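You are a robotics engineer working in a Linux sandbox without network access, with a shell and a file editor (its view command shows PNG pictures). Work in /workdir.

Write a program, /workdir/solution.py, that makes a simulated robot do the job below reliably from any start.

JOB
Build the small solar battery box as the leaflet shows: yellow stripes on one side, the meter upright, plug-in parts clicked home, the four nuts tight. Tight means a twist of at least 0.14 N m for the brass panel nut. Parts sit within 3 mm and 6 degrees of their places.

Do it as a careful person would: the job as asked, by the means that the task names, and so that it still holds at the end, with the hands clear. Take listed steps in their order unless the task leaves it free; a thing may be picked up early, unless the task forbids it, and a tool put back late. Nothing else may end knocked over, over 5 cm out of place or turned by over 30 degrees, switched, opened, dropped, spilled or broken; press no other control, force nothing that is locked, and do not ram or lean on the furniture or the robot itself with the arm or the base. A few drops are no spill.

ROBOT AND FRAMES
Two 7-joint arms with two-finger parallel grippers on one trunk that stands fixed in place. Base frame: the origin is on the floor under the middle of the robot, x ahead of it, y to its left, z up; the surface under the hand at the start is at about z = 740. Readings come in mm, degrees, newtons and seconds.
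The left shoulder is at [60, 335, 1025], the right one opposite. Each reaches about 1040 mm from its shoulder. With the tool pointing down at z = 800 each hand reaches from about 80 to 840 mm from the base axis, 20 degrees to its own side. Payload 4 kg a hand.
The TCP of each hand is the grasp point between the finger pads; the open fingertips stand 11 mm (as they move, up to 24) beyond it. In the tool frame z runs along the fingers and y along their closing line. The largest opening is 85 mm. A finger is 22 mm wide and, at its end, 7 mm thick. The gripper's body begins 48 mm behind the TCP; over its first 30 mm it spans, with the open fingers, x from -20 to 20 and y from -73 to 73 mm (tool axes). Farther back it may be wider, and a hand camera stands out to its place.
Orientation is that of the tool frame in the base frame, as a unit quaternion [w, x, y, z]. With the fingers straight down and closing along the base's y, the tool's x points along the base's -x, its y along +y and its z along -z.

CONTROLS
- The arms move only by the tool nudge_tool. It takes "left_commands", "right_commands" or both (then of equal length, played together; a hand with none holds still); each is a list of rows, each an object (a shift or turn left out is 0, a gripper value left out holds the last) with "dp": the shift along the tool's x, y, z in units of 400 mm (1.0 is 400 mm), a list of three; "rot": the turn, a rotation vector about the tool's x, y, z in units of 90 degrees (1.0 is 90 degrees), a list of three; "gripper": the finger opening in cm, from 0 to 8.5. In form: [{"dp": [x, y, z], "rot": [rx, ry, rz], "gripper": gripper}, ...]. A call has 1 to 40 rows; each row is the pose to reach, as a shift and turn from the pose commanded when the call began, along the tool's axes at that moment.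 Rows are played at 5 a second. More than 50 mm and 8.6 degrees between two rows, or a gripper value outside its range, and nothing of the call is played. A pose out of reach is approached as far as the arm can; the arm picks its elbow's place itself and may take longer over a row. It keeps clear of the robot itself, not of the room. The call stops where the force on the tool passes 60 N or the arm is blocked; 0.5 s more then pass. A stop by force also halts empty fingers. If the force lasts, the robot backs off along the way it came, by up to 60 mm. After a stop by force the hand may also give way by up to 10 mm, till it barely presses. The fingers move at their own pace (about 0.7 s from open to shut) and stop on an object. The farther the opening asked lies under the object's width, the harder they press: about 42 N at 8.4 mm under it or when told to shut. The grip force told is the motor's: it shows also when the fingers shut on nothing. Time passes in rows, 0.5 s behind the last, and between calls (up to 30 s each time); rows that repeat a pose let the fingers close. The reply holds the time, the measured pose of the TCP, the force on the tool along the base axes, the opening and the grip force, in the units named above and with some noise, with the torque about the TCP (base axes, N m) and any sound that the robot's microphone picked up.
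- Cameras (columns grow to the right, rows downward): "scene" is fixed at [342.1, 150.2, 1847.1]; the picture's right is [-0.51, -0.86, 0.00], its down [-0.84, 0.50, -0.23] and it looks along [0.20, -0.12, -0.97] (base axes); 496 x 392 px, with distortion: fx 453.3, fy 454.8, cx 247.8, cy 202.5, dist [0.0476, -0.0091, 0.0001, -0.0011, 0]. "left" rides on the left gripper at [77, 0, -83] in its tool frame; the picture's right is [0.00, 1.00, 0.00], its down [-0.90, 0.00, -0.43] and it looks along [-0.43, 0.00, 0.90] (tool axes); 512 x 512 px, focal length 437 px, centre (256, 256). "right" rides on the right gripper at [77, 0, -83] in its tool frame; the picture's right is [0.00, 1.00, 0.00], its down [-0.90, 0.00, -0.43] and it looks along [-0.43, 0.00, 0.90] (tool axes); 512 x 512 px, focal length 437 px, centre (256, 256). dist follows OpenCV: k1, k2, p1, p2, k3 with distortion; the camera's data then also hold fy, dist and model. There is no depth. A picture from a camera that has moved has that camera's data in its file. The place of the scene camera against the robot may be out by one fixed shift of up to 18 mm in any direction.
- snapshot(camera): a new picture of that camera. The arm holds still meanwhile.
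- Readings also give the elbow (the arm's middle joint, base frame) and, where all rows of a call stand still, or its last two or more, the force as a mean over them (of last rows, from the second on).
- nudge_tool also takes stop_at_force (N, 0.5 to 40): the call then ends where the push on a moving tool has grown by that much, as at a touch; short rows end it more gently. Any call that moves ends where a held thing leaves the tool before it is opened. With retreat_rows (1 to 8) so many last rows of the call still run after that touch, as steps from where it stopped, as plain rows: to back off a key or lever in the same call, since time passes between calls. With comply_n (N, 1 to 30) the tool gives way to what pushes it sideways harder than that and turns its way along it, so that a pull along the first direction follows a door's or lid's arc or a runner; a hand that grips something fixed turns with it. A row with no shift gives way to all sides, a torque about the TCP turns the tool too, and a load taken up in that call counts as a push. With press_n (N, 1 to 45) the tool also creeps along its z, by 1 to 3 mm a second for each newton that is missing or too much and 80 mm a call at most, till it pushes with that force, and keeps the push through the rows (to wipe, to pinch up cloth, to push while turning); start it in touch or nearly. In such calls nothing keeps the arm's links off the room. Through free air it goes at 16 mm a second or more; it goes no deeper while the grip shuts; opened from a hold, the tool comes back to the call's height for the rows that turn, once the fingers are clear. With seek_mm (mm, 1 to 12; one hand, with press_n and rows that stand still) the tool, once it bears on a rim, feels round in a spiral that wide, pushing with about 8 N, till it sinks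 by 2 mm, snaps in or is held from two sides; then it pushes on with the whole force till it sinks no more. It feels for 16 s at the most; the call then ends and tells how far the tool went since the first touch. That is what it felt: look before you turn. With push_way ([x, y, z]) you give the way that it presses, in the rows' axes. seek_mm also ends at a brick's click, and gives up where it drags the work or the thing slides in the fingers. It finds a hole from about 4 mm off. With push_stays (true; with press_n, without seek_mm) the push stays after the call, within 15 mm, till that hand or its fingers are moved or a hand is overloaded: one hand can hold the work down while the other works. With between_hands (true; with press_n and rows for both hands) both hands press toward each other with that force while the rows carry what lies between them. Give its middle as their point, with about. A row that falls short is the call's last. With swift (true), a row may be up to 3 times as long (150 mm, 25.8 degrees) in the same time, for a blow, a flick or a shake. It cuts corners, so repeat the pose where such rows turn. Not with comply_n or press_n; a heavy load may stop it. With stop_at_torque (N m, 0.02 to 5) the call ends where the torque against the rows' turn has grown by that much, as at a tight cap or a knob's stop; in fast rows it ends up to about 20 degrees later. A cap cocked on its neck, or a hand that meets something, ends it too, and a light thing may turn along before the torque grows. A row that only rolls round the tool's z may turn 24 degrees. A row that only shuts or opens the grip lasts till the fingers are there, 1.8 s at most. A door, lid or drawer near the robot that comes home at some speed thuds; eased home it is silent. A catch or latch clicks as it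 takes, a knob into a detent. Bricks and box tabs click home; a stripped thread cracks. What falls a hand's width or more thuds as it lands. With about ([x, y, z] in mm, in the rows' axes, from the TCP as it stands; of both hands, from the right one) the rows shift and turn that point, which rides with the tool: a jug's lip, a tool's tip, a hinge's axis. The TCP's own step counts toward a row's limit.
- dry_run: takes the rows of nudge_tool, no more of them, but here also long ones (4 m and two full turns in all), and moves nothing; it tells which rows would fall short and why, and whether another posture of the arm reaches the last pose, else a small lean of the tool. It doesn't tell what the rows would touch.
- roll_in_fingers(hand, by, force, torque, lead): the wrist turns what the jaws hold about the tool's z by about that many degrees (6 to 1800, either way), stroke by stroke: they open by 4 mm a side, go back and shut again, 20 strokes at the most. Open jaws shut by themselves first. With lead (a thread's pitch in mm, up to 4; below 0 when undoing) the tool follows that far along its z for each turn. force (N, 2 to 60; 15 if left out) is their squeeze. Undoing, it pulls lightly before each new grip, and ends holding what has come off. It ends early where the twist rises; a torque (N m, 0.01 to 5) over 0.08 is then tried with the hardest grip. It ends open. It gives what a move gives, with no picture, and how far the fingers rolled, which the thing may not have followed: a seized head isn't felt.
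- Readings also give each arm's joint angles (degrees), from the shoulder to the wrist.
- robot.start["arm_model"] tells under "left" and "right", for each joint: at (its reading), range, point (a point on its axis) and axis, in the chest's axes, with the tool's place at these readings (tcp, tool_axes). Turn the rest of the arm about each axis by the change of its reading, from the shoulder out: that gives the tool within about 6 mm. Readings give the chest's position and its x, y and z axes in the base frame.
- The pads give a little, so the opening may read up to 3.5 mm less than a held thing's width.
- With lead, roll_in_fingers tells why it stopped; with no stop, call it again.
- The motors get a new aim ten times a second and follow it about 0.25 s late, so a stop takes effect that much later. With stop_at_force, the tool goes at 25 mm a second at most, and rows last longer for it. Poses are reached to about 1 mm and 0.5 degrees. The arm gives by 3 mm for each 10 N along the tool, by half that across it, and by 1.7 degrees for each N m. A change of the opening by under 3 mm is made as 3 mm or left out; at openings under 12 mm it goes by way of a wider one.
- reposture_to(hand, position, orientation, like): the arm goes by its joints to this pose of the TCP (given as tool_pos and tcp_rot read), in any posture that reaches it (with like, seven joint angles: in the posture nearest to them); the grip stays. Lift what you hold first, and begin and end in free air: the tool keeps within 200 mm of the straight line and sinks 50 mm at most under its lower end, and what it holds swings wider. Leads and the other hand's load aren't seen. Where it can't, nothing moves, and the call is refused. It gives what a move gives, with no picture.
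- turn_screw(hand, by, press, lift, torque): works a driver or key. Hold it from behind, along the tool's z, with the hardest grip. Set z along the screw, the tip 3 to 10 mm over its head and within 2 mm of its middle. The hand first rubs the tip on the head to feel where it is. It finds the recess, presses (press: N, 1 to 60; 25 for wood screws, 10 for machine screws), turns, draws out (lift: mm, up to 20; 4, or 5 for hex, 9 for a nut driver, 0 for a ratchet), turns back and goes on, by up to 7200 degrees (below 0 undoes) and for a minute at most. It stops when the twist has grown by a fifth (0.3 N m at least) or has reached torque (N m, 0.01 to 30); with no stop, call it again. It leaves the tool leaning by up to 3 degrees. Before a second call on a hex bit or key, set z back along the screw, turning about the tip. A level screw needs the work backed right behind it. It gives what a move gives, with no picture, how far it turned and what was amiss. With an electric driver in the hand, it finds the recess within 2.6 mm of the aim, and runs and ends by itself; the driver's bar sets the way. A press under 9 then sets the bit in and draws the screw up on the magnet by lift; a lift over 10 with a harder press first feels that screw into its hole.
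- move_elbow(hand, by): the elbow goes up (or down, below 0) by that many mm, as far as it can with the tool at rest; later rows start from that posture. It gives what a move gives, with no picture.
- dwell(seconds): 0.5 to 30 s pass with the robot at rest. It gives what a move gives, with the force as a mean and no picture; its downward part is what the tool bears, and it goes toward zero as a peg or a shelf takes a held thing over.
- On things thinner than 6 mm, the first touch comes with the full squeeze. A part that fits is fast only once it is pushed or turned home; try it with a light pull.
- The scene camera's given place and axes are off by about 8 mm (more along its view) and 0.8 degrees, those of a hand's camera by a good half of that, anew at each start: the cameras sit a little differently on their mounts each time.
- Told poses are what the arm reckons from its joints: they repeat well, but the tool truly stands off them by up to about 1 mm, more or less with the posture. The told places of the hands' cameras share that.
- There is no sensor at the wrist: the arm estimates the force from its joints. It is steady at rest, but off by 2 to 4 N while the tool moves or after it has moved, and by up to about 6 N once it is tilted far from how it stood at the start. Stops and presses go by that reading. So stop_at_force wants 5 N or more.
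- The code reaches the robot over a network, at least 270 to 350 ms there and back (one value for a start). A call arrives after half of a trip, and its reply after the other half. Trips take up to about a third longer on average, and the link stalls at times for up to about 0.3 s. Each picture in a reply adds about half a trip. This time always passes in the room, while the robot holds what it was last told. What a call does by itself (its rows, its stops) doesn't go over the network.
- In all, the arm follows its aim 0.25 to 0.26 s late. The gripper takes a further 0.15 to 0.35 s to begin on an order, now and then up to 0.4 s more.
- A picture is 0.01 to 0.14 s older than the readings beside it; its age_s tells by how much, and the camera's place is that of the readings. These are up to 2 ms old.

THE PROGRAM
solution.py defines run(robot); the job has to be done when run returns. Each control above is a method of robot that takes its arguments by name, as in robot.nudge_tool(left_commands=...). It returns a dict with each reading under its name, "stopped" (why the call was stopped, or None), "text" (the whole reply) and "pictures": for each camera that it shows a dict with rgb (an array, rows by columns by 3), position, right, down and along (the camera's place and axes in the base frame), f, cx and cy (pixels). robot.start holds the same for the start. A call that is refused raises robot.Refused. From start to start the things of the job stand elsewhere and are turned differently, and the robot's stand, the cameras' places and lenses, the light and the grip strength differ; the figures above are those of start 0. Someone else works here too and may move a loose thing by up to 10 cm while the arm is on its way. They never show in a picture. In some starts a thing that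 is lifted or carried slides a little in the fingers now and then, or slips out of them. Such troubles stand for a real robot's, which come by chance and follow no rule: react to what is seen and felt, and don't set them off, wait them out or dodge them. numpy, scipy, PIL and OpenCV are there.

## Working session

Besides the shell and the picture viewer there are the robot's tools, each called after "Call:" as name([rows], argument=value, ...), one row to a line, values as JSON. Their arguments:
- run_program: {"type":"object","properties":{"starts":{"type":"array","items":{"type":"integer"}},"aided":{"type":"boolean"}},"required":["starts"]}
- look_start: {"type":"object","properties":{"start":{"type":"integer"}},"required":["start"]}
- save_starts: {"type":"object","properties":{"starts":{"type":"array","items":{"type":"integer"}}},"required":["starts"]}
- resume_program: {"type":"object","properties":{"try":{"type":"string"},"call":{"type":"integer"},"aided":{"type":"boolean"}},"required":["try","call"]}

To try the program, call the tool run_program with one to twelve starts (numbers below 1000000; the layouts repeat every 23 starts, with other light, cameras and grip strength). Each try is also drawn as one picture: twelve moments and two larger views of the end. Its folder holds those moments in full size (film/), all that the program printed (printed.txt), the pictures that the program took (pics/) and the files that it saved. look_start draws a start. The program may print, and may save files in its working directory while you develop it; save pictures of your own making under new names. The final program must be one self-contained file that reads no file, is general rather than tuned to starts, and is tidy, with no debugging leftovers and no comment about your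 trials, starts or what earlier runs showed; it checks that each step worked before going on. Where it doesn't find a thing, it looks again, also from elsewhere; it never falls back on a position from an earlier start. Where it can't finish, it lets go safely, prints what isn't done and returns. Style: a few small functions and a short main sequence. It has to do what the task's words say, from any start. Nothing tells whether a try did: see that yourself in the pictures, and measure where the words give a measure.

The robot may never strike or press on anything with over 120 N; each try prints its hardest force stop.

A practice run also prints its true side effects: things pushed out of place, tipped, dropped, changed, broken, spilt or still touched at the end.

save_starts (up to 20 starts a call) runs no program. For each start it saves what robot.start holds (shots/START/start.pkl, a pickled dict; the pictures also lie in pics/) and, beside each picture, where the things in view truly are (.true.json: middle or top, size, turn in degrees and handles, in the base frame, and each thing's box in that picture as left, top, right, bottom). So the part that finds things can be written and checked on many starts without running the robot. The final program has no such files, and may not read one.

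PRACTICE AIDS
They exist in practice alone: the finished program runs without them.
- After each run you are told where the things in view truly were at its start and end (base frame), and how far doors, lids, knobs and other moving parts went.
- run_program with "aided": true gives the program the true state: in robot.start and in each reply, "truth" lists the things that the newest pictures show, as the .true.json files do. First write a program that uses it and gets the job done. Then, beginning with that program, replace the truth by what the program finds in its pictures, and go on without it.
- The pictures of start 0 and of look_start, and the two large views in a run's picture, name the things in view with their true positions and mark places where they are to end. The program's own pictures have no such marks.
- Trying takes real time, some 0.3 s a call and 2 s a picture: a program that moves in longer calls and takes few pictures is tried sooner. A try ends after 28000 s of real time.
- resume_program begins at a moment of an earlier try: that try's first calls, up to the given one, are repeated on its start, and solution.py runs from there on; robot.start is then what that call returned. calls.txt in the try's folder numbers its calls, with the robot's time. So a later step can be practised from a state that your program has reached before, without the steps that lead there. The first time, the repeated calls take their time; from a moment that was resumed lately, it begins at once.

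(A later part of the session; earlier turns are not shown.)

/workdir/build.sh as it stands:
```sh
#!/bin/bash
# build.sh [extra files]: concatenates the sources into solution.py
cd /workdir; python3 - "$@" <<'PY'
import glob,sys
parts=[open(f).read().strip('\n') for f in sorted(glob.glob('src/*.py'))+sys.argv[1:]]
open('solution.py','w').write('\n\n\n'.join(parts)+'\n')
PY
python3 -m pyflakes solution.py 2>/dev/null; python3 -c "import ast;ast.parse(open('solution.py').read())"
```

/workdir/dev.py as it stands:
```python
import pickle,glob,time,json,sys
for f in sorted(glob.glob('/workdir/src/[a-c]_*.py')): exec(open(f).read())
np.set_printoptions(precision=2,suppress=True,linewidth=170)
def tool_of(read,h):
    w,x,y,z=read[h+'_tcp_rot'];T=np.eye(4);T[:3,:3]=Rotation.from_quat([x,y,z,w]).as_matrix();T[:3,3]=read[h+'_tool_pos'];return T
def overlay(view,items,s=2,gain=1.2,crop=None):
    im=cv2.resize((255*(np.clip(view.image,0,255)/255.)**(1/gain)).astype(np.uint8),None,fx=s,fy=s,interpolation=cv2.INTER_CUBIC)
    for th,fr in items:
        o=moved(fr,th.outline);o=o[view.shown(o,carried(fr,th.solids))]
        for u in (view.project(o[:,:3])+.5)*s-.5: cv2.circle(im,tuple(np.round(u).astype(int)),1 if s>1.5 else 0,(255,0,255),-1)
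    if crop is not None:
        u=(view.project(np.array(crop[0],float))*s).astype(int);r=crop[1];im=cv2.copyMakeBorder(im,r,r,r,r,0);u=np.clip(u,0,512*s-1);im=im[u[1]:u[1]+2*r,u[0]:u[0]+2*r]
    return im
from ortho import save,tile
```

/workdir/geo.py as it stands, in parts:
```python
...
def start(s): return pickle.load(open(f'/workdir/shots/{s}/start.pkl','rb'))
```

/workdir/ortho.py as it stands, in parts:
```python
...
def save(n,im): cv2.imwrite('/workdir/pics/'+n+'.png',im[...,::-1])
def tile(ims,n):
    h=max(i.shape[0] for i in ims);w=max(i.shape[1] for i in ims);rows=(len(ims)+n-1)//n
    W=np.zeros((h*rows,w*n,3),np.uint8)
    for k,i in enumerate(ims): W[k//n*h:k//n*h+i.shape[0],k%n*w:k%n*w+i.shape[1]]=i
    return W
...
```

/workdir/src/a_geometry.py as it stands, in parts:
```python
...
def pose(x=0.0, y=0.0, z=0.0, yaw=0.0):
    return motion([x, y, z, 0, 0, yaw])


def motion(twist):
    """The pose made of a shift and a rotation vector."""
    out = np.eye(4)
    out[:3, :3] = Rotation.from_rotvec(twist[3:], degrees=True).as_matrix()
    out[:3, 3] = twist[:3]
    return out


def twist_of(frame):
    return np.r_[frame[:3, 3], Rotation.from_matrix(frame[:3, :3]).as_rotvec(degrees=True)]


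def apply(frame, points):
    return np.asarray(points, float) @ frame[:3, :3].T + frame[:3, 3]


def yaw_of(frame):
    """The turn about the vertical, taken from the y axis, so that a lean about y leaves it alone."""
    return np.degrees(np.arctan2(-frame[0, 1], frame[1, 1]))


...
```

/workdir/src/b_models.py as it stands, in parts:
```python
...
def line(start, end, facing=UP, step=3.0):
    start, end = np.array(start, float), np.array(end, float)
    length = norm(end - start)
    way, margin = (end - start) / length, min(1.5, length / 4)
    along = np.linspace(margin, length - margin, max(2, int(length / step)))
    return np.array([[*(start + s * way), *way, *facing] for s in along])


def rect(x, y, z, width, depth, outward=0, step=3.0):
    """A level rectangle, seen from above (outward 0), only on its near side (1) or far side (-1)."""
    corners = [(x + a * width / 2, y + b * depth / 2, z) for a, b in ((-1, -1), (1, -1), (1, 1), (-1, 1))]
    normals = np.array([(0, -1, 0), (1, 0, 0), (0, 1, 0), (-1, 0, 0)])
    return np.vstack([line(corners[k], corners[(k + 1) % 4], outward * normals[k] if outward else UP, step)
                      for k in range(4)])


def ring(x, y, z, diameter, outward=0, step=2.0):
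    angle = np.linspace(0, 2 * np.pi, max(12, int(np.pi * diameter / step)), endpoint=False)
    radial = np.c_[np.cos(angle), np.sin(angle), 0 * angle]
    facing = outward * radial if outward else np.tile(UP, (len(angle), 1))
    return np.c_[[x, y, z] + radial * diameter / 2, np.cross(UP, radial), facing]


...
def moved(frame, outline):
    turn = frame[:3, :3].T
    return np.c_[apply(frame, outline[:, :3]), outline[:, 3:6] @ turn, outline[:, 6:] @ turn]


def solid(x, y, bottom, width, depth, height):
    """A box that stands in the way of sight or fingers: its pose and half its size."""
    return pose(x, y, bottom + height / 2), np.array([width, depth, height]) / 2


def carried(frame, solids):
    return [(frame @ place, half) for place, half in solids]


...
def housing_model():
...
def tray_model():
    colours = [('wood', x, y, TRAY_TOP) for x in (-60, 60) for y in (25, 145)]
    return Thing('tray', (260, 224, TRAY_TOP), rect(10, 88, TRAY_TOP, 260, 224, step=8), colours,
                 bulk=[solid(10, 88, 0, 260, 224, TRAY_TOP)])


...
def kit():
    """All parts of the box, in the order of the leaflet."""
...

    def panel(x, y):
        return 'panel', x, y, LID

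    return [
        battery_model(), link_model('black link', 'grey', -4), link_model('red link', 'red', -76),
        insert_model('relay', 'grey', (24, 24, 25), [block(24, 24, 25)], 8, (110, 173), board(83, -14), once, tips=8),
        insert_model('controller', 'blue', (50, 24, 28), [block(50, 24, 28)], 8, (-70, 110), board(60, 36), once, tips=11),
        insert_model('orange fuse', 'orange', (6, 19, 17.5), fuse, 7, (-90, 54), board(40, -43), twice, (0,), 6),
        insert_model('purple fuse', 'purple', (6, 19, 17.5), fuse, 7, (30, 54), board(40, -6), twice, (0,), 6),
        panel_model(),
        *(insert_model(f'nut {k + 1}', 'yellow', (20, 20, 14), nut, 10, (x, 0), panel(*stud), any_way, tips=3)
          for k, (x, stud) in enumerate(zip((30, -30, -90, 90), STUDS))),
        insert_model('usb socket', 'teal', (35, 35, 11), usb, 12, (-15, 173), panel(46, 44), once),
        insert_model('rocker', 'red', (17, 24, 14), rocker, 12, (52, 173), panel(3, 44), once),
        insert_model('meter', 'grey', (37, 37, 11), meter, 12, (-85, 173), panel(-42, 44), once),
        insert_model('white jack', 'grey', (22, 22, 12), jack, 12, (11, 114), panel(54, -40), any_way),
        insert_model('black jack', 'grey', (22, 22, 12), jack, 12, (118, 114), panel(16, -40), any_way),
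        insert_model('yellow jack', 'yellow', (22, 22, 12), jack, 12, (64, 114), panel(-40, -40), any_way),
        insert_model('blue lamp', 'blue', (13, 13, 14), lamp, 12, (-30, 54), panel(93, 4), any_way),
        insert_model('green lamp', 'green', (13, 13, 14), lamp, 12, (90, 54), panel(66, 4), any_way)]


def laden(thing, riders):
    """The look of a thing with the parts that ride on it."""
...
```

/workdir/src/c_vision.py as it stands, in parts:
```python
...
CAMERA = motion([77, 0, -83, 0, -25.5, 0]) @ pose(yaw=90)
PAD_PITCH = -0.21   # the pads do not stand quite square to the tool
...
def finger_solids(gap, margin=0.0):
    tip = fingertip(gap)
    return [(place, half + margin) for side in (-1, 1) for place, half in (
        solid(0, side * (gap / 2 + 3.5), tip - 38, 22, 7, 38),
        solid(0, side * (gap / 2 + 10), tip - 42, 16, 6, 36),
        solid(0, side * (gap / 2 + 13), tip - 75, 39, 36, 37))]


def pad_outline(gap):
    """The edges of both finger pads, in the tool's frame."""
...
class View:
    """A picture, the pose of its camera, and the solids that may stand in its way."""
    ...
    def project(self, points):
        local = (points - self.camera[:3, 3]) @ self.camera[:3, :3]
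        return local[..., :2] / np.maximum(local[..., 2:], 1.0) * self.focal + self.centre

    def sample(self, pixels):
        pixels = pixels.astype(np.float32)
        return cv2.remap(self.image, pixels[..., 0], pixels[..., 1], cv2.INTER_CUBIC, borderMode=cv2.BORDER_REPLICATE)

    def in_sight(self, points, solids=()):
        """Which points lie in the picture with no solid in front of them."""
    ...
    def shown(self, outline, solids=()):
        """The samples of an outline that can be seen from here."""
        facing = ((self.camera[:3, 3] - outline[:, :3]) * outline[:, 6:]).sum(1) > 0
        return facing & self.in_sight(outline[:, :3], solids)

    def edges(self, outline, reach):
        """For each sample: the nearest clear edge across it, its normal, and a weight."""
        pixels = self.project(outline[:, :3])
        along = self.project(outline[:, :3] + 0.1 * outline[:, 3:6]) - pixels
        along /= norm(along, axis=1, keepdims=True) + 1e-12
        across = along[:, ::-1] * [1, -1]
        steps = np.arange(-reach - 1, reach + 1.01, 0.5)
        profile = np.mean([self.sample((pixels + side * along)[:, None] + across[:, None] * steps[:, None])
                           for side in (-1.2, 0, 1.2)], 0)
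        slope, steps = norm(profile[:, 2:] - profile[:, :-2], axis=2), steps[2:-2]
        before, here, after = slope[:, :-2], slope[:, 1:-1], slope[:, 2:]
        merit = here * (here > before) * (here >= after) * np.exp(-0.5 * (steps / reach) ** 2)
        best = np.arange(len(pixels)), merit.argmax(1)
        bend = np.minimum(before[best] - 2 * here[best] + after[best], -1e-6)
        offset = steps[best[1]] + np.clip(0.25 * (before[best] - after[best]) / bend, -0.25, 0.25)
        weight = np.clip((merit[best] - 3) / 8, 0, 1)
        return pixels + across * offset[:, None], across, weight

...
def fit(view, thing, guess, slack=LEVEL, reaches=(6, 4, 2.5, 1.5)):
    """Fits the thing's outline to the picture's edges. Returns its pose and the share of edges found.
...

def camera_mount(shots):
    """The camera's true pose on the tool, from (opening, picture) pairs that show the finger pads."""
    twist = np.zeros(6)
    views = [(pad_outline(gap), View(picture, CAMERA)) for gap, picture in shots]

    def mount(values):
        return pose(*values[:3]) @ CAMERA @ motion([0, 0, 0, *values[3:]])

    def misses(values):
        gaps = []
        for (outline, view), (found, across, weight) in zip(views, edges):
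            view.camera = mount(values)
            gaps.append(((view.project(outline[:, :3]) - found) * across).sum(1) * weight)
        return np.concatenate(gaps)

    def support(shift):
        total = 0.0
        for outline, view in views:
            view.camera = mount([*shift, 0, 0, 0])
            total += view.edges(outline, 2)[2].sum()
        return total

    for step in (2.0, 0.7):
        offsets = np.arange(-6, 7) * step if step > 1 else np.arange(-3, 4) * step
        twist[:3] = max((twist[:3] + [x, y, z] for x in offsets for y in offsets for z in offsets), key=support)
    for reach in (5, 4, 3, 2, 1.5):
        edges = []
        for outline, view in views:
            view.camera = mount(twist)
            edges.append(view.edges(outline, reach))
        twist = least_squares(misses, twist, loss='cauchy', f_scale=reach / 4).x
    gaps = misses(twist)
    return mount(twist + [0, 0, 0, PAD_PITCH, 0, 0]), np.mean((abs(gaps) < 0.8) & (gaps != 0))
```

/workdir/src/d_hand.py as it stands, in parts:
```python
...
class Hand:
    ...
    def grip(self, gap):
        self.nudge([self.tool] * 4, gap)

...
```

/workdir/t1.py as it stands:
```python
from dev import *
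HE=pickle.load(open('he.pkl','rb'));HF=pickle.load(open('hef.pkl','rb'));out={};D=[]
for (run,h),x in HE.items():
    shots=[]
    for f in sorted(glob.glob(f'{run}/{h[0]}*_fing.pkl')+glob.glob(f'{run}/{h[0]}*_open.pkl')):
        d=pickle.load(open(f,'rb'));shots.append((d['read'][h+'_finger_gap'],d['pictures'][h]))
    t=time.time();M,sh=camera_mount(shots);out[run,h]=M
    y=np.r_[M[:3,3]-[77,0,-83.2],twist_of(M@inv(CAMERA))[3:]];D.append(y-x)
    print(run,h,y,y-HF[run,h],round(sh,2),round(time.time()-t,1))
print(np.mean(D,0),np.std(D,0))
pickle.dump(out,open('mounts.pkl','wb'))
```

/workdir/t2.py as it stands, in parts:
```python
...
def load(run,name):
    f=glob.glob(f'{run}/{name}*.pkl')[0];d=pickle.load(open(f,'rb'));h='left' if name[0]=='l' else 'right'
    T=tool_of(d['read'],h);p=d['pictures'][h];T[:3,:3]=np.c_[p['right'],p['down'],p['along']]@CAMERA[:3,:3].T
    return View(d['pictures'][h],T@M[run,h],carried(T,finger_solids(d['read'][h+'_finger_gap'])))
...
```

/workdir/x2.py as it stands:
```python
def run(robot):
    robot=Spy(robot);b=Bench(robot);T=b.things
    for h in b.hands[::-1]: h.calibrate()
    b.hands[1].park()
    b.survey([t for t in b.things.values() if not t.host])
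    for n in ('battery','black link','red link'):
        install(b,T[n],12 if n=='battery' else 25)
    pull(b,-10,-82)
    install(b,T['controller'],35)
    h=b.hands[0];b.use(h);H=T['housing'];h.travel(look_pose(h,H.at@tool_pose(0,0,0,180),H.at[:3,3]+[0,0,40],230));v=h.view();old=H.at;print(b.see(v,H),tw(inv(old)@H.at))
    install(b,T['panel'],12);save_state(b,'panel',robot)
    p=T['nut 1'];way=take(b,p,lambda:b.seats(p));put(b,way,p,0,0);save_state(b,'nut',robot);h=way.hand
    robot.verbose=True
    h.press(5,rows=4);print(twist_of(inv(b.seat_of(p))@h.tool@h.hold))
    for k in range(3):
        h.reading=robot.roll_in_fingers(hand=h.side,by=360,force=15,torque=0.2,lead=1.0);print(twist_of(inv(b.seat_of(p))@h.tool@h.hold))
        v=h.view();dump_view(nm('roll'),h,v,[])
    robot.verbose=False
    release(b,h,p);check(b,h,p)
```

```bash
cd /workdir && python3 - <<'EOF'
s=open('src/c_vision.py').read()
a=s.index("def camera_mount")
s=s[:a]+'''def camera_mount(shots):
    """The camera's true pose on the tool, from (opening, picture) pairs that show the finger pads."""
    views = [(pad_outline(gap), View(picture, CAMERA)) for gap, picture in shots]

    def mount(twist):
        return pose(*twist[:3]) @ CAMERA @ motion([0, 0, 0, *twist[3:]])

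    def from_mount(twist):
        for _, view in views:
            view.camera = mount(twist)
        return views

    def misses(twist, edges):
        return np.concatenate([((view.project(outline[:, :3]) - found) * across).sum(1) * weight
                               for (outline, view), (found, across, weight) in zip(from_mount(twist), edges)])

    def refined(twist):
        for reach in (5, 4, 3, 2, 1.5):
            edges = [view.edges(outline, reach) for outline, view in from_mount(twist)]
            twist = least_squares(misses, twist, args=(edges,), loss='cauchy', f_scale=reach / 4).x
        gaps = misses(twist, edges)
        return np.mean((abs(gaps) < 0.8) & (gaps != 0)), twist

    sideways, starts = np.array(list(product(np.arange(-12, 12.1, 0.4), repeat=2))), []
    for z in range(-14, 15, 2):
        shifts = np.c_[sideways, np.full(len(sideways), z)]
        support = sum(view.contrast(outline, -shifts) for outline, view in from_mount(np.zeros(6)))
        starts.append((support.max(), np.r_[shifts[support.argmax()], 0, 0, 0]))
    starts.sort(key=lambda start: -start[0])
    share, twist = max((refined(start) for _, start in starts[:4]), key=lambda result: result[0])
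    return mount(twist + [0, 0, 0, PAD_PITCH, 0, 0]), share
'''
s=s.replace('''    def edges(self, outline, reach):
        """For each sample: the nearest clear edge across it, its normal, and a weight."""
        pixels = self.project(outline[:, :3])
        along = self.project(outline[:, :3] + 0.1 * outline[:, 3:6]) - pixels
        along /= norm(along, axis=1, keepdims=True) + 1e-12
        across = along[:, ::-1] * [1, -1]
''','''    def trace(self, outline):
        """The outline in the picture: its pixels, and the directions along and across it."""
        pixels = self.project(outline[:, :3])
        along = self.project(outline[:, :3] + 0.1 * outline[:, 3:6]) - pixels
        along /= norm(along, axis=1, keepdims=True) + 1e-12
        return pixels, along, along[:, ::-1] * [1, -1]

    def contrast(self, outline, shifts):
        """For each shift of the outline, how clearly the picture changes across it."""
        pixels, across = self.project(outline[:, :3] + shifts[:, None]), 1.5 * self.trace(outline)[2]
        return np.sqrt(norm(self.sample(pixels + across) - self.sample(pixels - across), axis=2)).sum(1)

    def edges(self, outline, reach):
        """For each sample: the nearest clear edge across it, its normal, and a weight."""
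        pixels, along, across = self.trace(outline)
''')
open('src/c_vision.py','w').write(s)
EOF
cat > t6.py <<'EOF'
from dev import *
from PIL import Image
for r,h in (('014_start1','right'),('015_start1','right'),('010_start0','right'),('011_start0','right'),('010_start0','left'),('011_start0','left')):
  fs=sorted(glob.glob(f'runs/{r}/pics/*{h}.png'))[1:]
  for k in range(3 if 'start1' in r else 1):
    shots=[(g,dict(rgb=np.array(Image.open(f).convert('RGB')),f=437.3,cx=256,cy=256)) for g,f in zip((85.3,45.1,15.1),fs[3*k:3*k+3])]
    t=time.time();M,sh=camera_mount(shots);print(r,h,M[:3,3]-[77,0,-83.2],twist_of(M@inv(CAMERA))[3:],round(sh,2),round(time.time()-t,1))
EOF
python3 t6.py; python3 t1.py
```

```text
014_start1 right [-0.19  0.74  7.11] [-0.51  0.   -0.03] 0.93 2.5
014_start1 right [-0.28  0.79  7.34] [-0.47 -0.03 -0.04] 0.91 2.5
014_start1 right [-0.53  0.69  7.11] [-0.53  0.15 -0.04] 0.89 2.2
015_start1 right [-0.17  0.77  7.14] [-0.5  -0.02 -0.02] 0.91 2.3
015_start1 right [-0.4   0.78  7.2 ] [-0.48  0.06 -0.03] 0.89 2.9
015_start1 right [-0.52  0.69  7.11] [-0.53  0.14 -0.04] 0.9 2.2
010_start0 right [ 3.49 -5.9  -5.75] [ 0.03 -0.38 -0.19] 0.99 2.3
011_start0 right [ 3.49 -5.89 -5.75] [ 0.03 -0.38 -0.19] 0.99 2.3
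010_start0 left [ 2.45 -2.48 -1.64] [0.07 0.19 0.23] 0.99 2.3
011_start0 left [ 2.46 -2.47 -1.64] [0.08 0.18 0.23] 0.99 3.1
runs/009_start1 left [ 2.61 -3.34 -8.34  0.09 -0.37 -0.17] [ 0.01 -0.01 -0.01  0.   -0.22 -0.01] 1.0 2.1
runs/009_start1 right [-0.12  0.76  7.18 -0.5  -0.06 -0.02] [-0.04 -0.04 -0.09 -0.02 -0.17 -0.  ] 0.9 2.3
runs/009_start11 left [-3.16  3.72  6.77  0.05  0.15  0.18] [-0.01  0.02 -0.03  0.01 -0.2   0.  ] 0.91 2.7
runs/009_start11 right [ 0.41 -2.44  7.79  0.    0.24 -0.46] [-0.02 -0.   -0.04 -0.   -0.19 -0.  ] 0.93 2.7
runs/009_start16 left [ 4.33 -6.67 -0.36  0.35 -0.51  0.23] [-0.03  0.02 -0.06  0.01 -0.18  0.  ] 0.95 3.4
runs/009_start16 right [-0.91  0.24 -0.3  -0.41  0.25  0.08] [ 0.01  0.04  0.    0.02 -0.22  0.  ] 0.99 2.7
runs/009_start2 left [-0.74 -0.63  7.53  0.36 -0.21 -0.13] [ 0.01  0.01 -0.05 -0.   -0.2   0.01] 0.92 3.1
runs/009_start2 right [  2.92   6.03 -10.41   0.05   0.11   0.01] [ 0.02  0.05 -0.05  0.01 -0.21  0.02] 0.99 3.0
runs/009_start22 left [-0.61 -2.86 -2.94 -0.12 -0.32 -0.13] [-0.08 -0.12  4.16 -0.05 -0.15 -0.03] 0.98 2.4
runs/009_start22 right [-1.25 -4.55  0.94 -0.29 -0.06 -0.02] [-0.05 -0.03 -0.04 -0.01 -0.18 -0.01] 0.95 3.0
runs/009_start5 left [ 4.41 -3.   -2.43 -0.02 -0.01  0.36] [ 0.05  0.02  0.04  0.02 -0.25 -0.  ] 0.97 2.5
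runs/009_start5 right [-3.26  1.47  1.23  0.04  0.56  0.21] [ 0.05  0.01  0.05  0.02 -0.25 -0.01] 0.99 2.9
[-0.07  0.06 -0.01  0.01 -0.    0.  ] [0.21 0.27 2.22 0.02 0.07 0.12]
```

```bash
cd /workdir && sed -i 's/self.nudge(\[self.tool\] \* 4, gap)/self.nudge([self.tool] * 2, gap)/' src/d_hand.py && ./build.sh dbg.py x1.py x2.py
```

```text
(no output)
```

Call:
run_program(starts=[1])

```text
start 1: the program ran to its end; ended at 398 s after 156 calls; force stops 0; side effects: none; picture: runs/016_start1/film.png
truly, at the start (base frame, mm): green project housing middle [663.0, 15.0, 785.0], turned -78.0 degrees; small lead battery middle [463.0, 331.0, 769.0], turned -90.0 degrees; green top panel middle [610.0, 262.0, 757.0], turned -83.0 degrees; red terminal link middle [496.0, 137.0, 747.0], turned -28.0 degrees; plug-in charge controller middle [691.0, -172.0, 768.0], turned -85.0 degrees; cut-off relay middle [771.0, -346.0, 766.0], turned -85.0 degrees; purple blade fuse middle [645.0, -277.0, 764.0], turned -85.0 degrees; orange blade fuse middle [634.0, -157.0, 764.0], turned -85.0 degrees; brass panel nut middle [580.0, -162.0, 765.0], turned -85.0 degrees; brass panel nut middle [586.0, -222.0, 765.0], turned -85.0 degrees; brass panel nut middle [591.0, -282.0, 765.0], turned -85.0 degrees; brass panel nut middle [597.0, -341.0, 765.0], turned -85.0 degrees; round volt meter middle [753.0, -151.0, 757.0], turned -85.0 degrees; teal usb insert middle [759.0, -221.0, 757.0], turned -85.0 degrees; red rocker insert middle [765.0, -288.0, 759.0], turned -85.0 degrees; yellow jack insert middle [708.0, -305.0, 758.0], turned -85.0 degrees
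truly, at the end (base frame, mm): green project housing middle [582.0, 8.0, 785.0], turned -79.0 degrees; small lead battery middle [590.0, 51.0, 774.0], turned -78.0 degrees; green top panel middle [582.0, 8.0, 833.0], turned -79.0 degrees; black terminal link middle [565.0, 9.0, 805.0], turned -78.0 degrees; plug-in charge controller middle [629.0, -44.0, 780.0], turned -78.0 degrees; cut-off relay middle [771.0, -346.0, 766.0], turned -85.0 degrees; purple blade fuse middle [645.0, -277.0, 764.0], turned -85.0 degrees; orange blade fuse middle [634.0, -157.0, 764.0], turned -85.0 degrees; brass panel nut middle [580.0, -162.0, 765.0], turned -85.0 degrees; brass panel nut middle [586.0, -222.0, 765.0], turned -85.0 degrees; brass panel nut middle [657.0, -76.0, 829.0], turned -75.0 degrees; brass panel nut middle [597.0, -341.0, 765.0], turned -85.0 degrees; round volt meter middle [753.0, -151.0, 757.0], turned -85.0 degrees; teal usb insert middle [759.0, -221.0, 757.0], turned -85.0 degrees; red rocker insert middle [765.0, -288.0, 759.0], turned -85.0 degrees; yellow jack insert middle [708.0, -305.0, 758.0], turned -85.0 degrees
0.19 -0.25  0.  ]
TAKE panel left yaw 97.0 lean 0.0 w 13
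 fit [ 0.18 -0.17 -0.12  0.01  0.  ] 0.97
 err [-0.73  0.14  0.39 -0.24 -0.1   0.08] gap 13.7 F [0.6, 0.7, 0.7]
 inhand [ 1.2  -0.1   0.16 -0.26 -0.06  0.06] 0.97 gap 13.7
 host [0. 0. 0. 0. 0.] 0.0 [581.71   9.38 739.91 -78.58   0.  ]
 above [-0.94  0.02  0.01 -0.02  0.16 -0.34] F [1.2, 0.6, -0.6]
 down [-0.02  0.59  0.1   0.34  0.13 -0.14] F [-0.7, 2.1, 3.7]
  #125 t256.9 nudge_tool l {'press_n': 12} pos[582.0, 9.2, 850.6] F[-2.3, 3.4, 10.8] M[0.12, 0.42, 0.14] gap13.7 
 seated [ 0.21  0.5  -0.    0.41  0.04 -0.14]
 open 18.9 [581.8   9.2 850.6] F [0.3, 1.4, 0.4]
 check False [ 1.19  0.36  0.3   0.    0.   -0.17] 0.99
STATE panel call 130
TAKE nut 1 right yaw -175.0 lean 0.0 w 20
 fit [-0.18 -0.11  0.   -0.    0.  ] 0.88
 err [ 0.13  0.74 -0.35  0.22  0.12  0.27] gap 19.9 F [2.6, -0.8, 0.5]
 inhand [ 0.02  0.45 -0.08  0.24 -0.09 -0.  ] 0.66 gap 19.9
 host [ 2.13  0.55  0.69 -0.35  0.  ] 0.93 [582.67   7.4  816.6  -78.93   0.  ]
  #143 t289.8 nudge_tool r {'stop_at_force': 8} pos[656.2, -77.8, 859.1] F[2.2, -0.8, 1.9] M[0.04, 0.32, 0.24] gap19.9 stopped in row 1 (right hand): the force on the tool changed by as much as was asked
 above [-1.15  0.76  0.96  0.13 -0.1  -0.06] F [2.2, -0.8, 1.9]
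  #144 t291.6 nudge_tool r {'stop_at_force': 7} pos[657.0, -76.1, 853.9] F[1.5, -1.0, 3.8] M[0.16, 0.21, 0.21] gap19.9 stopped in row 5 (right hand): the force on the tool changed by as much as was asked
 down [-0.82 -0.09  5.84 -0.1   0.13  0.06] F [1.5, -1.0, 3.8]
STATE nut call 144
  #145 t293.3 nudge_tool r {'press_n': 5} pos[657.0, -76.2, 853.9] F[1.4, 1.0, 4.4] M[0.16, 0.22, 0.18] gap19.9 
[-0.77 -0.04  5.84  0.02  0.23  0.06]
  #146 t325.0 roll_in_fingers r {'by': 360, 'force': 15, 'torque': 0.2, 'lead': 1.0} pos[657.3, -75.8, 852.8] F[1.2, -0.9, 0.7] M[-0.01, 0.27, 0.11] gap29.6 fingers rolled: 360.0 | strokes: 4
[-0.79  0.13  4.74 -0.39 -0.42  0.06]
  #148 t358.1 roll_in_fingers r {'by': 360, 'force': 15, 'torque': 0.2, 'lead': 1.0} pos[656.6, -76.0, 852.0] F[0.1, -0.1, -1.1] M[0.01, 0.12, 0.12] gap29.6 fingers rolled: 360.0 | strokes: 4
[-0.67 -0.6   3.94 -0.4  -0.54 -0.29]
  #150 t391.1 roll_in_fingers r {'by': 360, 'force': 15, 'torque': 0.2, 'lead': 1.0} pos[657.0, -75.7, 850.6] F[1.6, -1.7, 1.2] M[0.06, 0.23, 0.03] gap29.6 fingers rolled: 360.0 | strokes: 4
[-0.77 -0.05  2.54 -0.19 -0.79 -0.29]
 open 34.9 [657.  -75.7 850.7] F [1.5, -1.7, 1.1]
 check True [-1.   -1.06  0.55  0.    0.   -0.  ] 0.85
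```

```bash
cd /workdir; cut -c1-200 runs/016_start1/printed.txt | grep -vE "^ (above|open|fit)" | head -50
```

```text
MOUNT [85.3, 45.1, 15.1] [-0.2   0.74  7.11] [0.   0.48 0.2 ] 0.93
MOUNT [85.3, 45.1, 15.1] [ 2.64 -3.33 -8.31] [-0.39 -0.01 -0.19] 0.99
TAKE battery left yaw 90.0 lean 0.0 w 43
 err [ 0.22  0.14  0.09  0.08 -0.08 -0.16] gap 42.8 F [1.3, -0.6, 2.1]
 inhand [-0.53 -0.49 -0.08 -0.39 -0.23  0.14] 0.78 gap 42.8
 host [-0.02 -0.91  1.06  0.03  0.  ] 0.98 [662.86  15.55 740.53 -78.47   0.  ]
 down [ 0.47 -0.42 -0.2   0.   -0.    0.4 ] F [0.1, -0.5, 0.2]
  #37 t105.0 nudge_tool l {'press_n': 12} pos[671.1, 57.5, 798.7] F[-2.0, 0.4, 7.7] M[0.27, 0.26, 0.01] gap42.8 
 seated [ 0.48 -0.45 -0.3   0.09  0.07  0.4 ]
 check True [-0.44 -0.98 -0.58  0.    0.   -0.02] 0.64
TAKE black link left yaw 203.0 lean 0.0 w 14
 err [-0.62  0.32  0.49 -0.07  0.34  0.  ] gap 14.1 F [1.1, 0.9, 0.4]
 inhand [-0.06 -0.2   0.02 -0.02 -0.01  0.39] 0.25 gap 14.1
 host [ 0.64 -0.31 -0.09  0.09  0.  ] 0.78 [662.79  15.43 740.08 -78.31   0.  ]
 down [ 0.07 -0.41  1.11 -0.03 -0.34  0.36] F [-0.2, 1.4, 5.8]
  #56 t137.9 nudge_tool l {'press_n': 25} pos[647.7, 16.5, 824.8] F[-8.7, 6.4, 26.0] M[-0.26, 0.5, 0.14] gap14.1 heard: snap
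 seated [ 0.1  -0.44  0.01 -0.   -0.    0.36]
 check True [ 0.06 -0.41  2.85  0.    0.    0.11] 0.74
TAKE red link left yaw 242.0 lean 0.0 w 14
 err [-0.43 -0.1   0.49 -0.2  -0.12 -0.24] gap 14.1 F [0.4, -0.1, 1.0]
 inhand [ 0.47 -0.28  0.09 -0.34  0.24 -0.85] 0.67 gap 14.1
 host [0.46 0.56 2.45 0.31 0.  ] 0.65 [663.88  15.32 742.65 -77.99   0.  ]
 down [ 0.07  0.64 -0.83  0.25  0.2   0.05] F [1.0, 0.1, 2.6]
  #75 t167.2 nudge_tool l {'press_n': 25} pos[632.7, 86.6, 825.0] F[-6.9, 3.6, 24.3] M[0.15, 0.43, 0.05] gap14.1 heard: snap
 seated [ 0.13  0.67 -2.13  0.15  0.33  0.05]
 check True [-0.04 -2.06  3.77  0.    0.    0.14] 0.69
wall 4.0 [3.6, -1.1, 0.1]
[5.2, 1.1, 1.6] [0.37, 0.35, -0.03]
True [-0.01  1.42 -0.21 -0.38  0.  ]
TAKE controller right yaw -85.0 lean 0.0 w 24
 err [-0.53 -0.94  1.29  0.09 -0.24  0.14] gap 23.9 F [0.7, 0.4, 0.4]
 inhand [-0.43 -0.04 -0.41 -0.13  3.32 -0.05] 1.0 gap 23.9
 host [ 0.09 -0.6   0.11  0.32  0.  ] 0.69 [581.19   8.74 740.5  -78.24   0.  ]
 down [ 0.77  0.24  1.55 -0.09 -0.07  0.01] F [0.7, -1.9, 6.2]
  #103 t217.2 nudge_tool r {'press_n': 35} pos[629.2, -43.6, 806.4] F[-10.5, -7.7, 34.8] M[-0.51, 0.79, -0.04] gap23.9 heard: snap
 seated [ 1.03  0.33  0.55  0.    0.   -0.07]
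 check True [ 2.21 -0.34 -3.17  0.    0.   -0.34] 0.83
True [-0.86  0.8  -0.19 -0.25  0.  ]
TAKE panel left yaw 97.0 lean 0.0 w 13
 err [-0.73  0.14  0.39 -0.24 -0.1   0.08] gap 13.7 F [0.6, 0.7, 0.7]
 inhand [ 1.2  -0.1   0.16 -0.26 -0.06  0.06] 0.97 gap 13.7
 host [0. 0. 0. 0. 0.] 0.0 [581.71   9.38 739.91 -78.58   0.  ]
 down [-0.02  0.59  0.1   0.34  0.13 -0.14] F [-0.7, 2.1, 3.7]
  #125 t256.9 nudge_tool l {'press_n': 12} pos[582.0, 9.2, 850.6] F[-2.3, 3.4, 10.8] M[0.12, 0.42, 0.14] gap13.7 
 seated [ 0.21  0.5  -0.    0.41  0.04 -0.14]
 check False [ 1.19  0.36  0.3   0.    0.   -0.17] 0.99
STATE panel call 130
TAKE nut 1 right yaw -175.0 lean 0.0 w 20
 err [ 0.13  0.74 -0.35  0.22  0.12  0.27] gap 19.9 F [2.6, -0.8, 0.5]
 inhand [ 0.02  0.45 -0.08  0.24 -0.09 -0.  ] 0.66 gap 19.9
```

```bash
cd /workdir
cat > t7.py <<'EOF'
from dev import *
import os
exec(open('src/d_hand.py').read())
M=pickle.load(open('mounts.pkl','rb'))
def old(run,name,mount=None):
    f=glob.glob(f'{run}/{name}*.pkl')[0];d=pickle.load(open(f,'rb'));h='left' if name[0]=='l' else 'right'
    T=tool_of(d['read'],h);p=d['pictures'][h];T[:3,:3]=np.c_[p['right'],p['down'],p['along']]@CAMERA[:3,:3].T
    return View(p,T@(M[run,h] if mount is None else mount),carried(T,finger_solids(d['read'][h+'_finger_gap'],1.2)))
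def dump(f):
    im,cam,solids,tool,gap,items=pickle.load(open(f,'rb'))
    v=View(dict(rgb=np.zeros((4,4,3)),f=437.3,cx=256,cy=256),cam,solids);v.image=im.astype(np.float32);v.tool=tool;v.gap=gap;v.items=items;v.name=f
    return v
def things():
    K={p.name:p for p in kit()};K['housing']=housing_model();K['tray']=tray_model();return K
def truth(s):
    out={}
    for f in glob.glob(f'shots/{s}/pics/*.true.json'):
        for t in json.load(open(f))['things']: out[t['name']]=t
    return out
def tray_views():
    K=things();m=laden(K['tray'],[p for p in K.values() if p.host]);out=[]
    for s in (1,2,5,11,16,22):
        t=truth(s)['purple blade fuse'];g=pose(*t['centre'][:2],740,t['yaw'])@pose(-30,-54)
        for n in range(16,24):
            v=old(f'runs/009_start{s}',f'r{n}');f,sh=fit(v,m,g,(5,5,1,0,0,5))
            if sh>.7: out.append((v,f))
    return out
def zoom(v,th,fr,r=22,px=300,gain=1.4):
    c=apply(fr,[0,0,th.size[2]/2]);u=v.project(c);s=px/(2*r*v.focal/norm(c-v.camera[:3,3]))
    A=np.array([[s,0,px/2-s*u[0]],[0,s,px/2-s*u[1]]]);im=cv2.warpAffine((255*(np.clip(v.image,0,255)/255.)**(1/gain)).astype(np.uint8),A,(px,px),flags=cv2.INTER_CUBIC)
    o=moved(fr,th.outline);o=o[v.shown(o,carried(fr,th.solids))]
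    for w in v.project(o[:,:3])*s+A[:,2]: cv2.circle(im,tuple(np.round(w).astype(int)),1,(255,0,255),-1)
    return im
if __name__=='__main__':
    K=things();TV=tray_views();print(len(TV));ims=[]
    for n in ('blue lamp','rocker','controller','nut 2','yellow jack','meter'):
        p=K[n];c=[]
        for v,f in TV:
            fr=f@p.place
            if v.in_sight(apply(fr,p.outline[:,:3])).all():
                d=v.camera[:3,3]-fr[:3,3];c.append((np.degrees(np.arccos(d[2]/norm(d))),norm(d),v,fr))
        c=sorted([x for x in c if x[1]<260] or c,key=lambda x:x[0]);print(n,len(c))
        for k in np.linspace(0,len(c)-1,3).astype(int): ims.append(zoom(c[k][2],p,c[k][3],max(p.size)*.8,256))
    save('m',tile(ims,6))
EOF
python3 t7.py
```

```text
43
blue lamp 13
rocker 6
controller 6
nut 2 6
yellow jack 3
meter 12
```

View /workdir/pics/m.png

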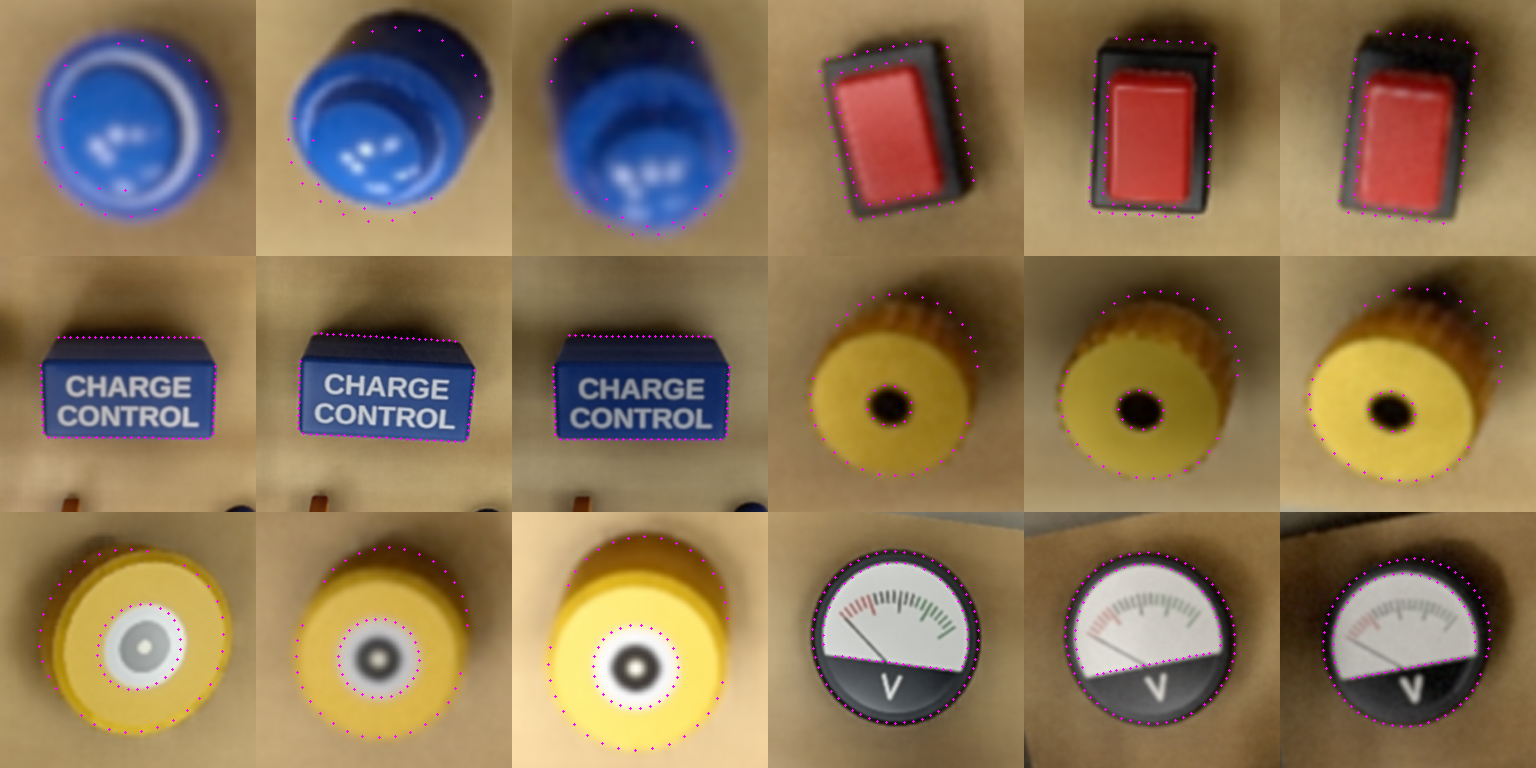

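```bash
cd /workdir && cat > t8.py <<'EOF'
from t7 import *
def tune(name,build,x0,views,solids=(),prior=0.3):
    """views: (view, frame)"""
    x=np.array(x0,float);keys=None
    for reach in (4,3,2,1.5,1.5):
        data=[]
        for v,f in views:
            o=moved(f,build(x));sh=v.shown(o,carried(f,solids))
            if sh.sum()>6: data.append((v,f,sh,*v.edges(o[sh],reach)))
        def res(y):
            o=build(y)
            return np.concatenate([((v.project(apply(f,o[sh,:3]))-fo)*ac).sum(1)*w for v,f,sh,fo,ac,w in data]+[prior*(y-x0)])
        x=least_squares(res,x,loss='cauchy',f_scale=reach/3).x
    r=res(x);print(name,len(data),x.round(2),'share',np.mean((abs(r)<1.2)&(r!=0)).round(2));return x
def scaled(o,sx,sy,z,x=0,y=0):
    o=o.copy();o[:,0]=o[:,0]*sx+x;o[:,1]=o[:,1]*sy+y;o[:,2]=z;return o
def R(d,z,out=0,n=20,x=0,y=0): return scaled(ring(0,0,0,n,out),d/n,d/n,z,x,y)
def Q(w,d,z,out=0,x=0,y=0,n=(20,20)): return scaled(rect(0,0,0,*n,out,2),w/n[0],d/n[1],z,x,y)
if __name__=='__main__':
    K=things();TV=tray_views()
    for f in glob.glob('runs/01[136]_*/*take*.pkl'):
        v=dump(f)
        if v.items[0][0]=='tray' and ('013' in f and 'relay' in f or '011' in f and 'controller' in f or '016' in f and 'controller' in f): TV.append((v,v.items[0][1]))
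    def V(*ns): return [(v,f@K[n].place) for v,f in TV for n in ns if norm((f@K[n].place)[:3,3]-v.camera[:3,3])<330]
    def sh(o,p): return moved(pose(p[0],p[1]),o)
    for n in (['blue lamp'],['green lamp']): tune(n,lambda p:sh(np.vstack([R(p[2],p[3],-1),R(p[4],0,1),R(p[5],p[6],-1)]),p),[0,0,13,10,13,8,13],V(*n))
    for n in ('white jack','yellow jack','black jack'): tune(n,lambda p:sh(np.vstack([R(p[2],p[3],-1),R(p[4],0.3,1),R(p[5],p[6])]),p),[0,0,21,11.5,21.5,10.2,12],V(n))
    tune('nut',lambda p:sh(np.vstack([R(p[2],p[3]),R(p[4],0.3,1),R(p[5],p[3])]),p),[0,0,19,13.6,19,5.3],V('nut 1','nut 2','nut 3','nut 4'))
    for n,x in (('controller',[50,24,28]),('relay',[24,24,25]),('orange fuse',[6,19,17.5]),('purple fuse',[6,19,17.5])):
        tune(n,lambda p:sh(np.vstack([Q(p[2],p[3],p[4],-1),Q(p[2],p[3],p[5],1)]),p),[0,0,*x,0],V(n))
    tune('rocker',lambda p:sh(np.vstack([Q(p[2],p[3],p[4],-1),Q(p[2],p[3],0.3,1),Q(p[5],p[6],p[7],-1),Q(p[8],p[9],p[4],1)]),p),[0,0,17,24,11,11.6,19,13.5,12,19],V('rocker'))
    tune('usb',lambda p:sh(np.vstack([R(p[2],p[3],-1,30),R(p[4],.3,1,30),Q(p[5],p[6],p[7],0,0,p[8]),Q(p[5],p[6],p[7],0,0,-p[8])]),p),[0,0,34,10.5,34.4,14.8,6,11,4.5],V('usb socket'))
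    d=lambda p:R(p[5],p[6],0,30)[ring(0,0,0,30)[:,1]>-3]
    tune('meter',lambda p:sh(np.vstack([R(p[2],p[3],-1,30),R(p[4],.3,1,30),d(p),line((-14,p[7],p[6]),(14,p[7],p[6]),step=1.5)]),p),[0,0,36,10.5,36.4,31.2,11,-5],V('meter'))
    tune('tray',lambda p:Q(p[2],p[3],18,-1,p[0],p[1],(60,60)),[10,88,260,224],TV)
    tune('tray near',lambda p:Q(p[2],p[3],18,1,p[0],p[1],(60,60)),[10,88,260,224],TV)
    # housing
    H=K['housing'];HV=[]
    core=replace(H,outline=H.outline[H.outline[:,2]<70])
    for s in (1,2,5,11,16,22):
        t=truth(s)['green project housing']
        for n in (10,11,12):
            v=old(f'runs/009_start{s}',f'l{n}');f,_=fit(v,H,pose(*t['centre'][:2],740,t['yaw']));HV.append((v,f))
    tune('rim far',lambda p:Q(p[0],p[1],p[2],-1,n=(60,40)),[219,139,75.6],HV,H.solids)
    tune('rim near',lambda p:Q(p[0],p[1],p[2],1,n=(60,40)),[219,139,75.6],HV,H.solids)
    tune('rim inner',lambda p:Q(p[0],p[1],p[2],1,n=(60,40)),[213,133,75.6],HV)
    tune('posts',lambda p:np.vstack([Q(p[0],p[0],p[1],0,x,p[4]) for x in p[2:4]]),[13.4,55.8,-76,-4,-35],HV,H.solids)
    LV=[];BV=[];KV=[];RV=[]
    for f in sorted(glob.glob('runs/01[26]_*/*.pkl')+glob.glob('runs/013_*/*.pkl')):
        if 'state' in f or 'roll' in f: continue
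        v=dump(f)
        if v.items[0][0]!='housing' or 'panel' in f or 'put_bat' in f: continue
        fr,s=fit(v,replace(H,solids=H.solids+[solid(-40,17,5,97,43,52)]),pose(*v.items[0][1][:2,3],740,yaw_of(v.items[0][1])),(3,3,.2,0,0,2));BV.append((v,fr))
        if '013' not in f and 'bat' not in f and 'put_black' not in f: KV.append((v,fr))
        if 'bat' not in f and 'black' not in f and 'put_red' not in f: RV.append((v,fr))
    tune('bat',lambda p:np.vstack([Q(p[2],p[3],p[4],0,p[0],p[1],(60,30))]+[Q(p[5],p[6],p[4],0,p[0]+s*p[7],p[1]+p[8]) for s in(-1,1)]),[-40,16.5,96,42,57,18,17,36,-12],BV,H.solids)
    for nm_,VV,x in (('black',KV,-4),('red',RV,-76)):
        tune(nm_,lambda p:np.vstack([Q(p[2],p[3],p[4],0,p[0],p[1],(14,50)),Q(p[5],p[6],p[4],0,p[0],p[1],(8,4))]),[x,-15.5,13.5,53.5,72.5,6.5,2.5],VV,H.solids)
EOF
python3 t8.py
```

```text
['blue lamp'] 34 [ 0.1  -0.02 13.57  9.51 13.47 13.52  9.58] share 0.95
['green lamp'] 26 [-0.15  0.08 13.45  8.97 13.5   8.94 12.92] share 0.94
white jack 33 [-0.78 -0.07 21.57 11.1  21.85  7.91 14.83] share 0.77
yellow jack 20 [ 0.02 -0.   21.71 10.91 21.86 10.16 12.27] share 0.94
black jack 14 [-0.03  0.06 21.71 10.96 21.68 10.19 12.32] share 1.0
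nut 111 [-0.    0.03 18.55 13.91 16.27  4.99] share 0.94
controller 28 [ 0.11 -0.05 49.43 23.45 27.41  1.02] share 0.95
relay 8 [-0.25  0.18 23.65 23.77 24.7   2.7 ] share 0.89
orange fuse 22 [ 0.19  0.05  5.6  18.5  17.52  1.13] share 0.93
purple fuse 26 [-0.38  0.03  5.13 18.76 17.37  1.14] share 0.91
rocker 10 [-0.06 -0.13 16.38 23.35  9.47  9.52 18.54 16.09 12.1  18.04] share 0.88
usb 27 [ 0.02 -0.06 34.19 11.52 34.64 13.62  4.35 11.63  4.93] share 0.93
meter 14 [ 0.1   0.03 37.04  9.14 36.71 31.3  11.02 -5.05] share 1.0
tray 46 [ 10.03  88.07 260.11 224.05] share 0.99
tray near 20 [  9.97  88.02 260.02 224.02] share 0.98
rim far 18 [219.47 139.46  75.24] share 0.93
rim near 0 [219.  139.   75.6] share 0.0
rim inner 2 [213.  131.6  75.7] share 0.98
posts 18 [ 12.4   56.3  -75.93  -3.96 -35.44] share 0.94
bat 18 [-40.47  16.3   94.31  40.43  56.49  18.1   16.37  36.02 -12.05] share 0.81
black 7 [ -4.01 -16.05  14.24  54.54  72.11   6.46   1.72] share 0.94
red 8 [-75.98 -15.42  14.33  54.34  72.63   6.35   1.77] share 0.81
```

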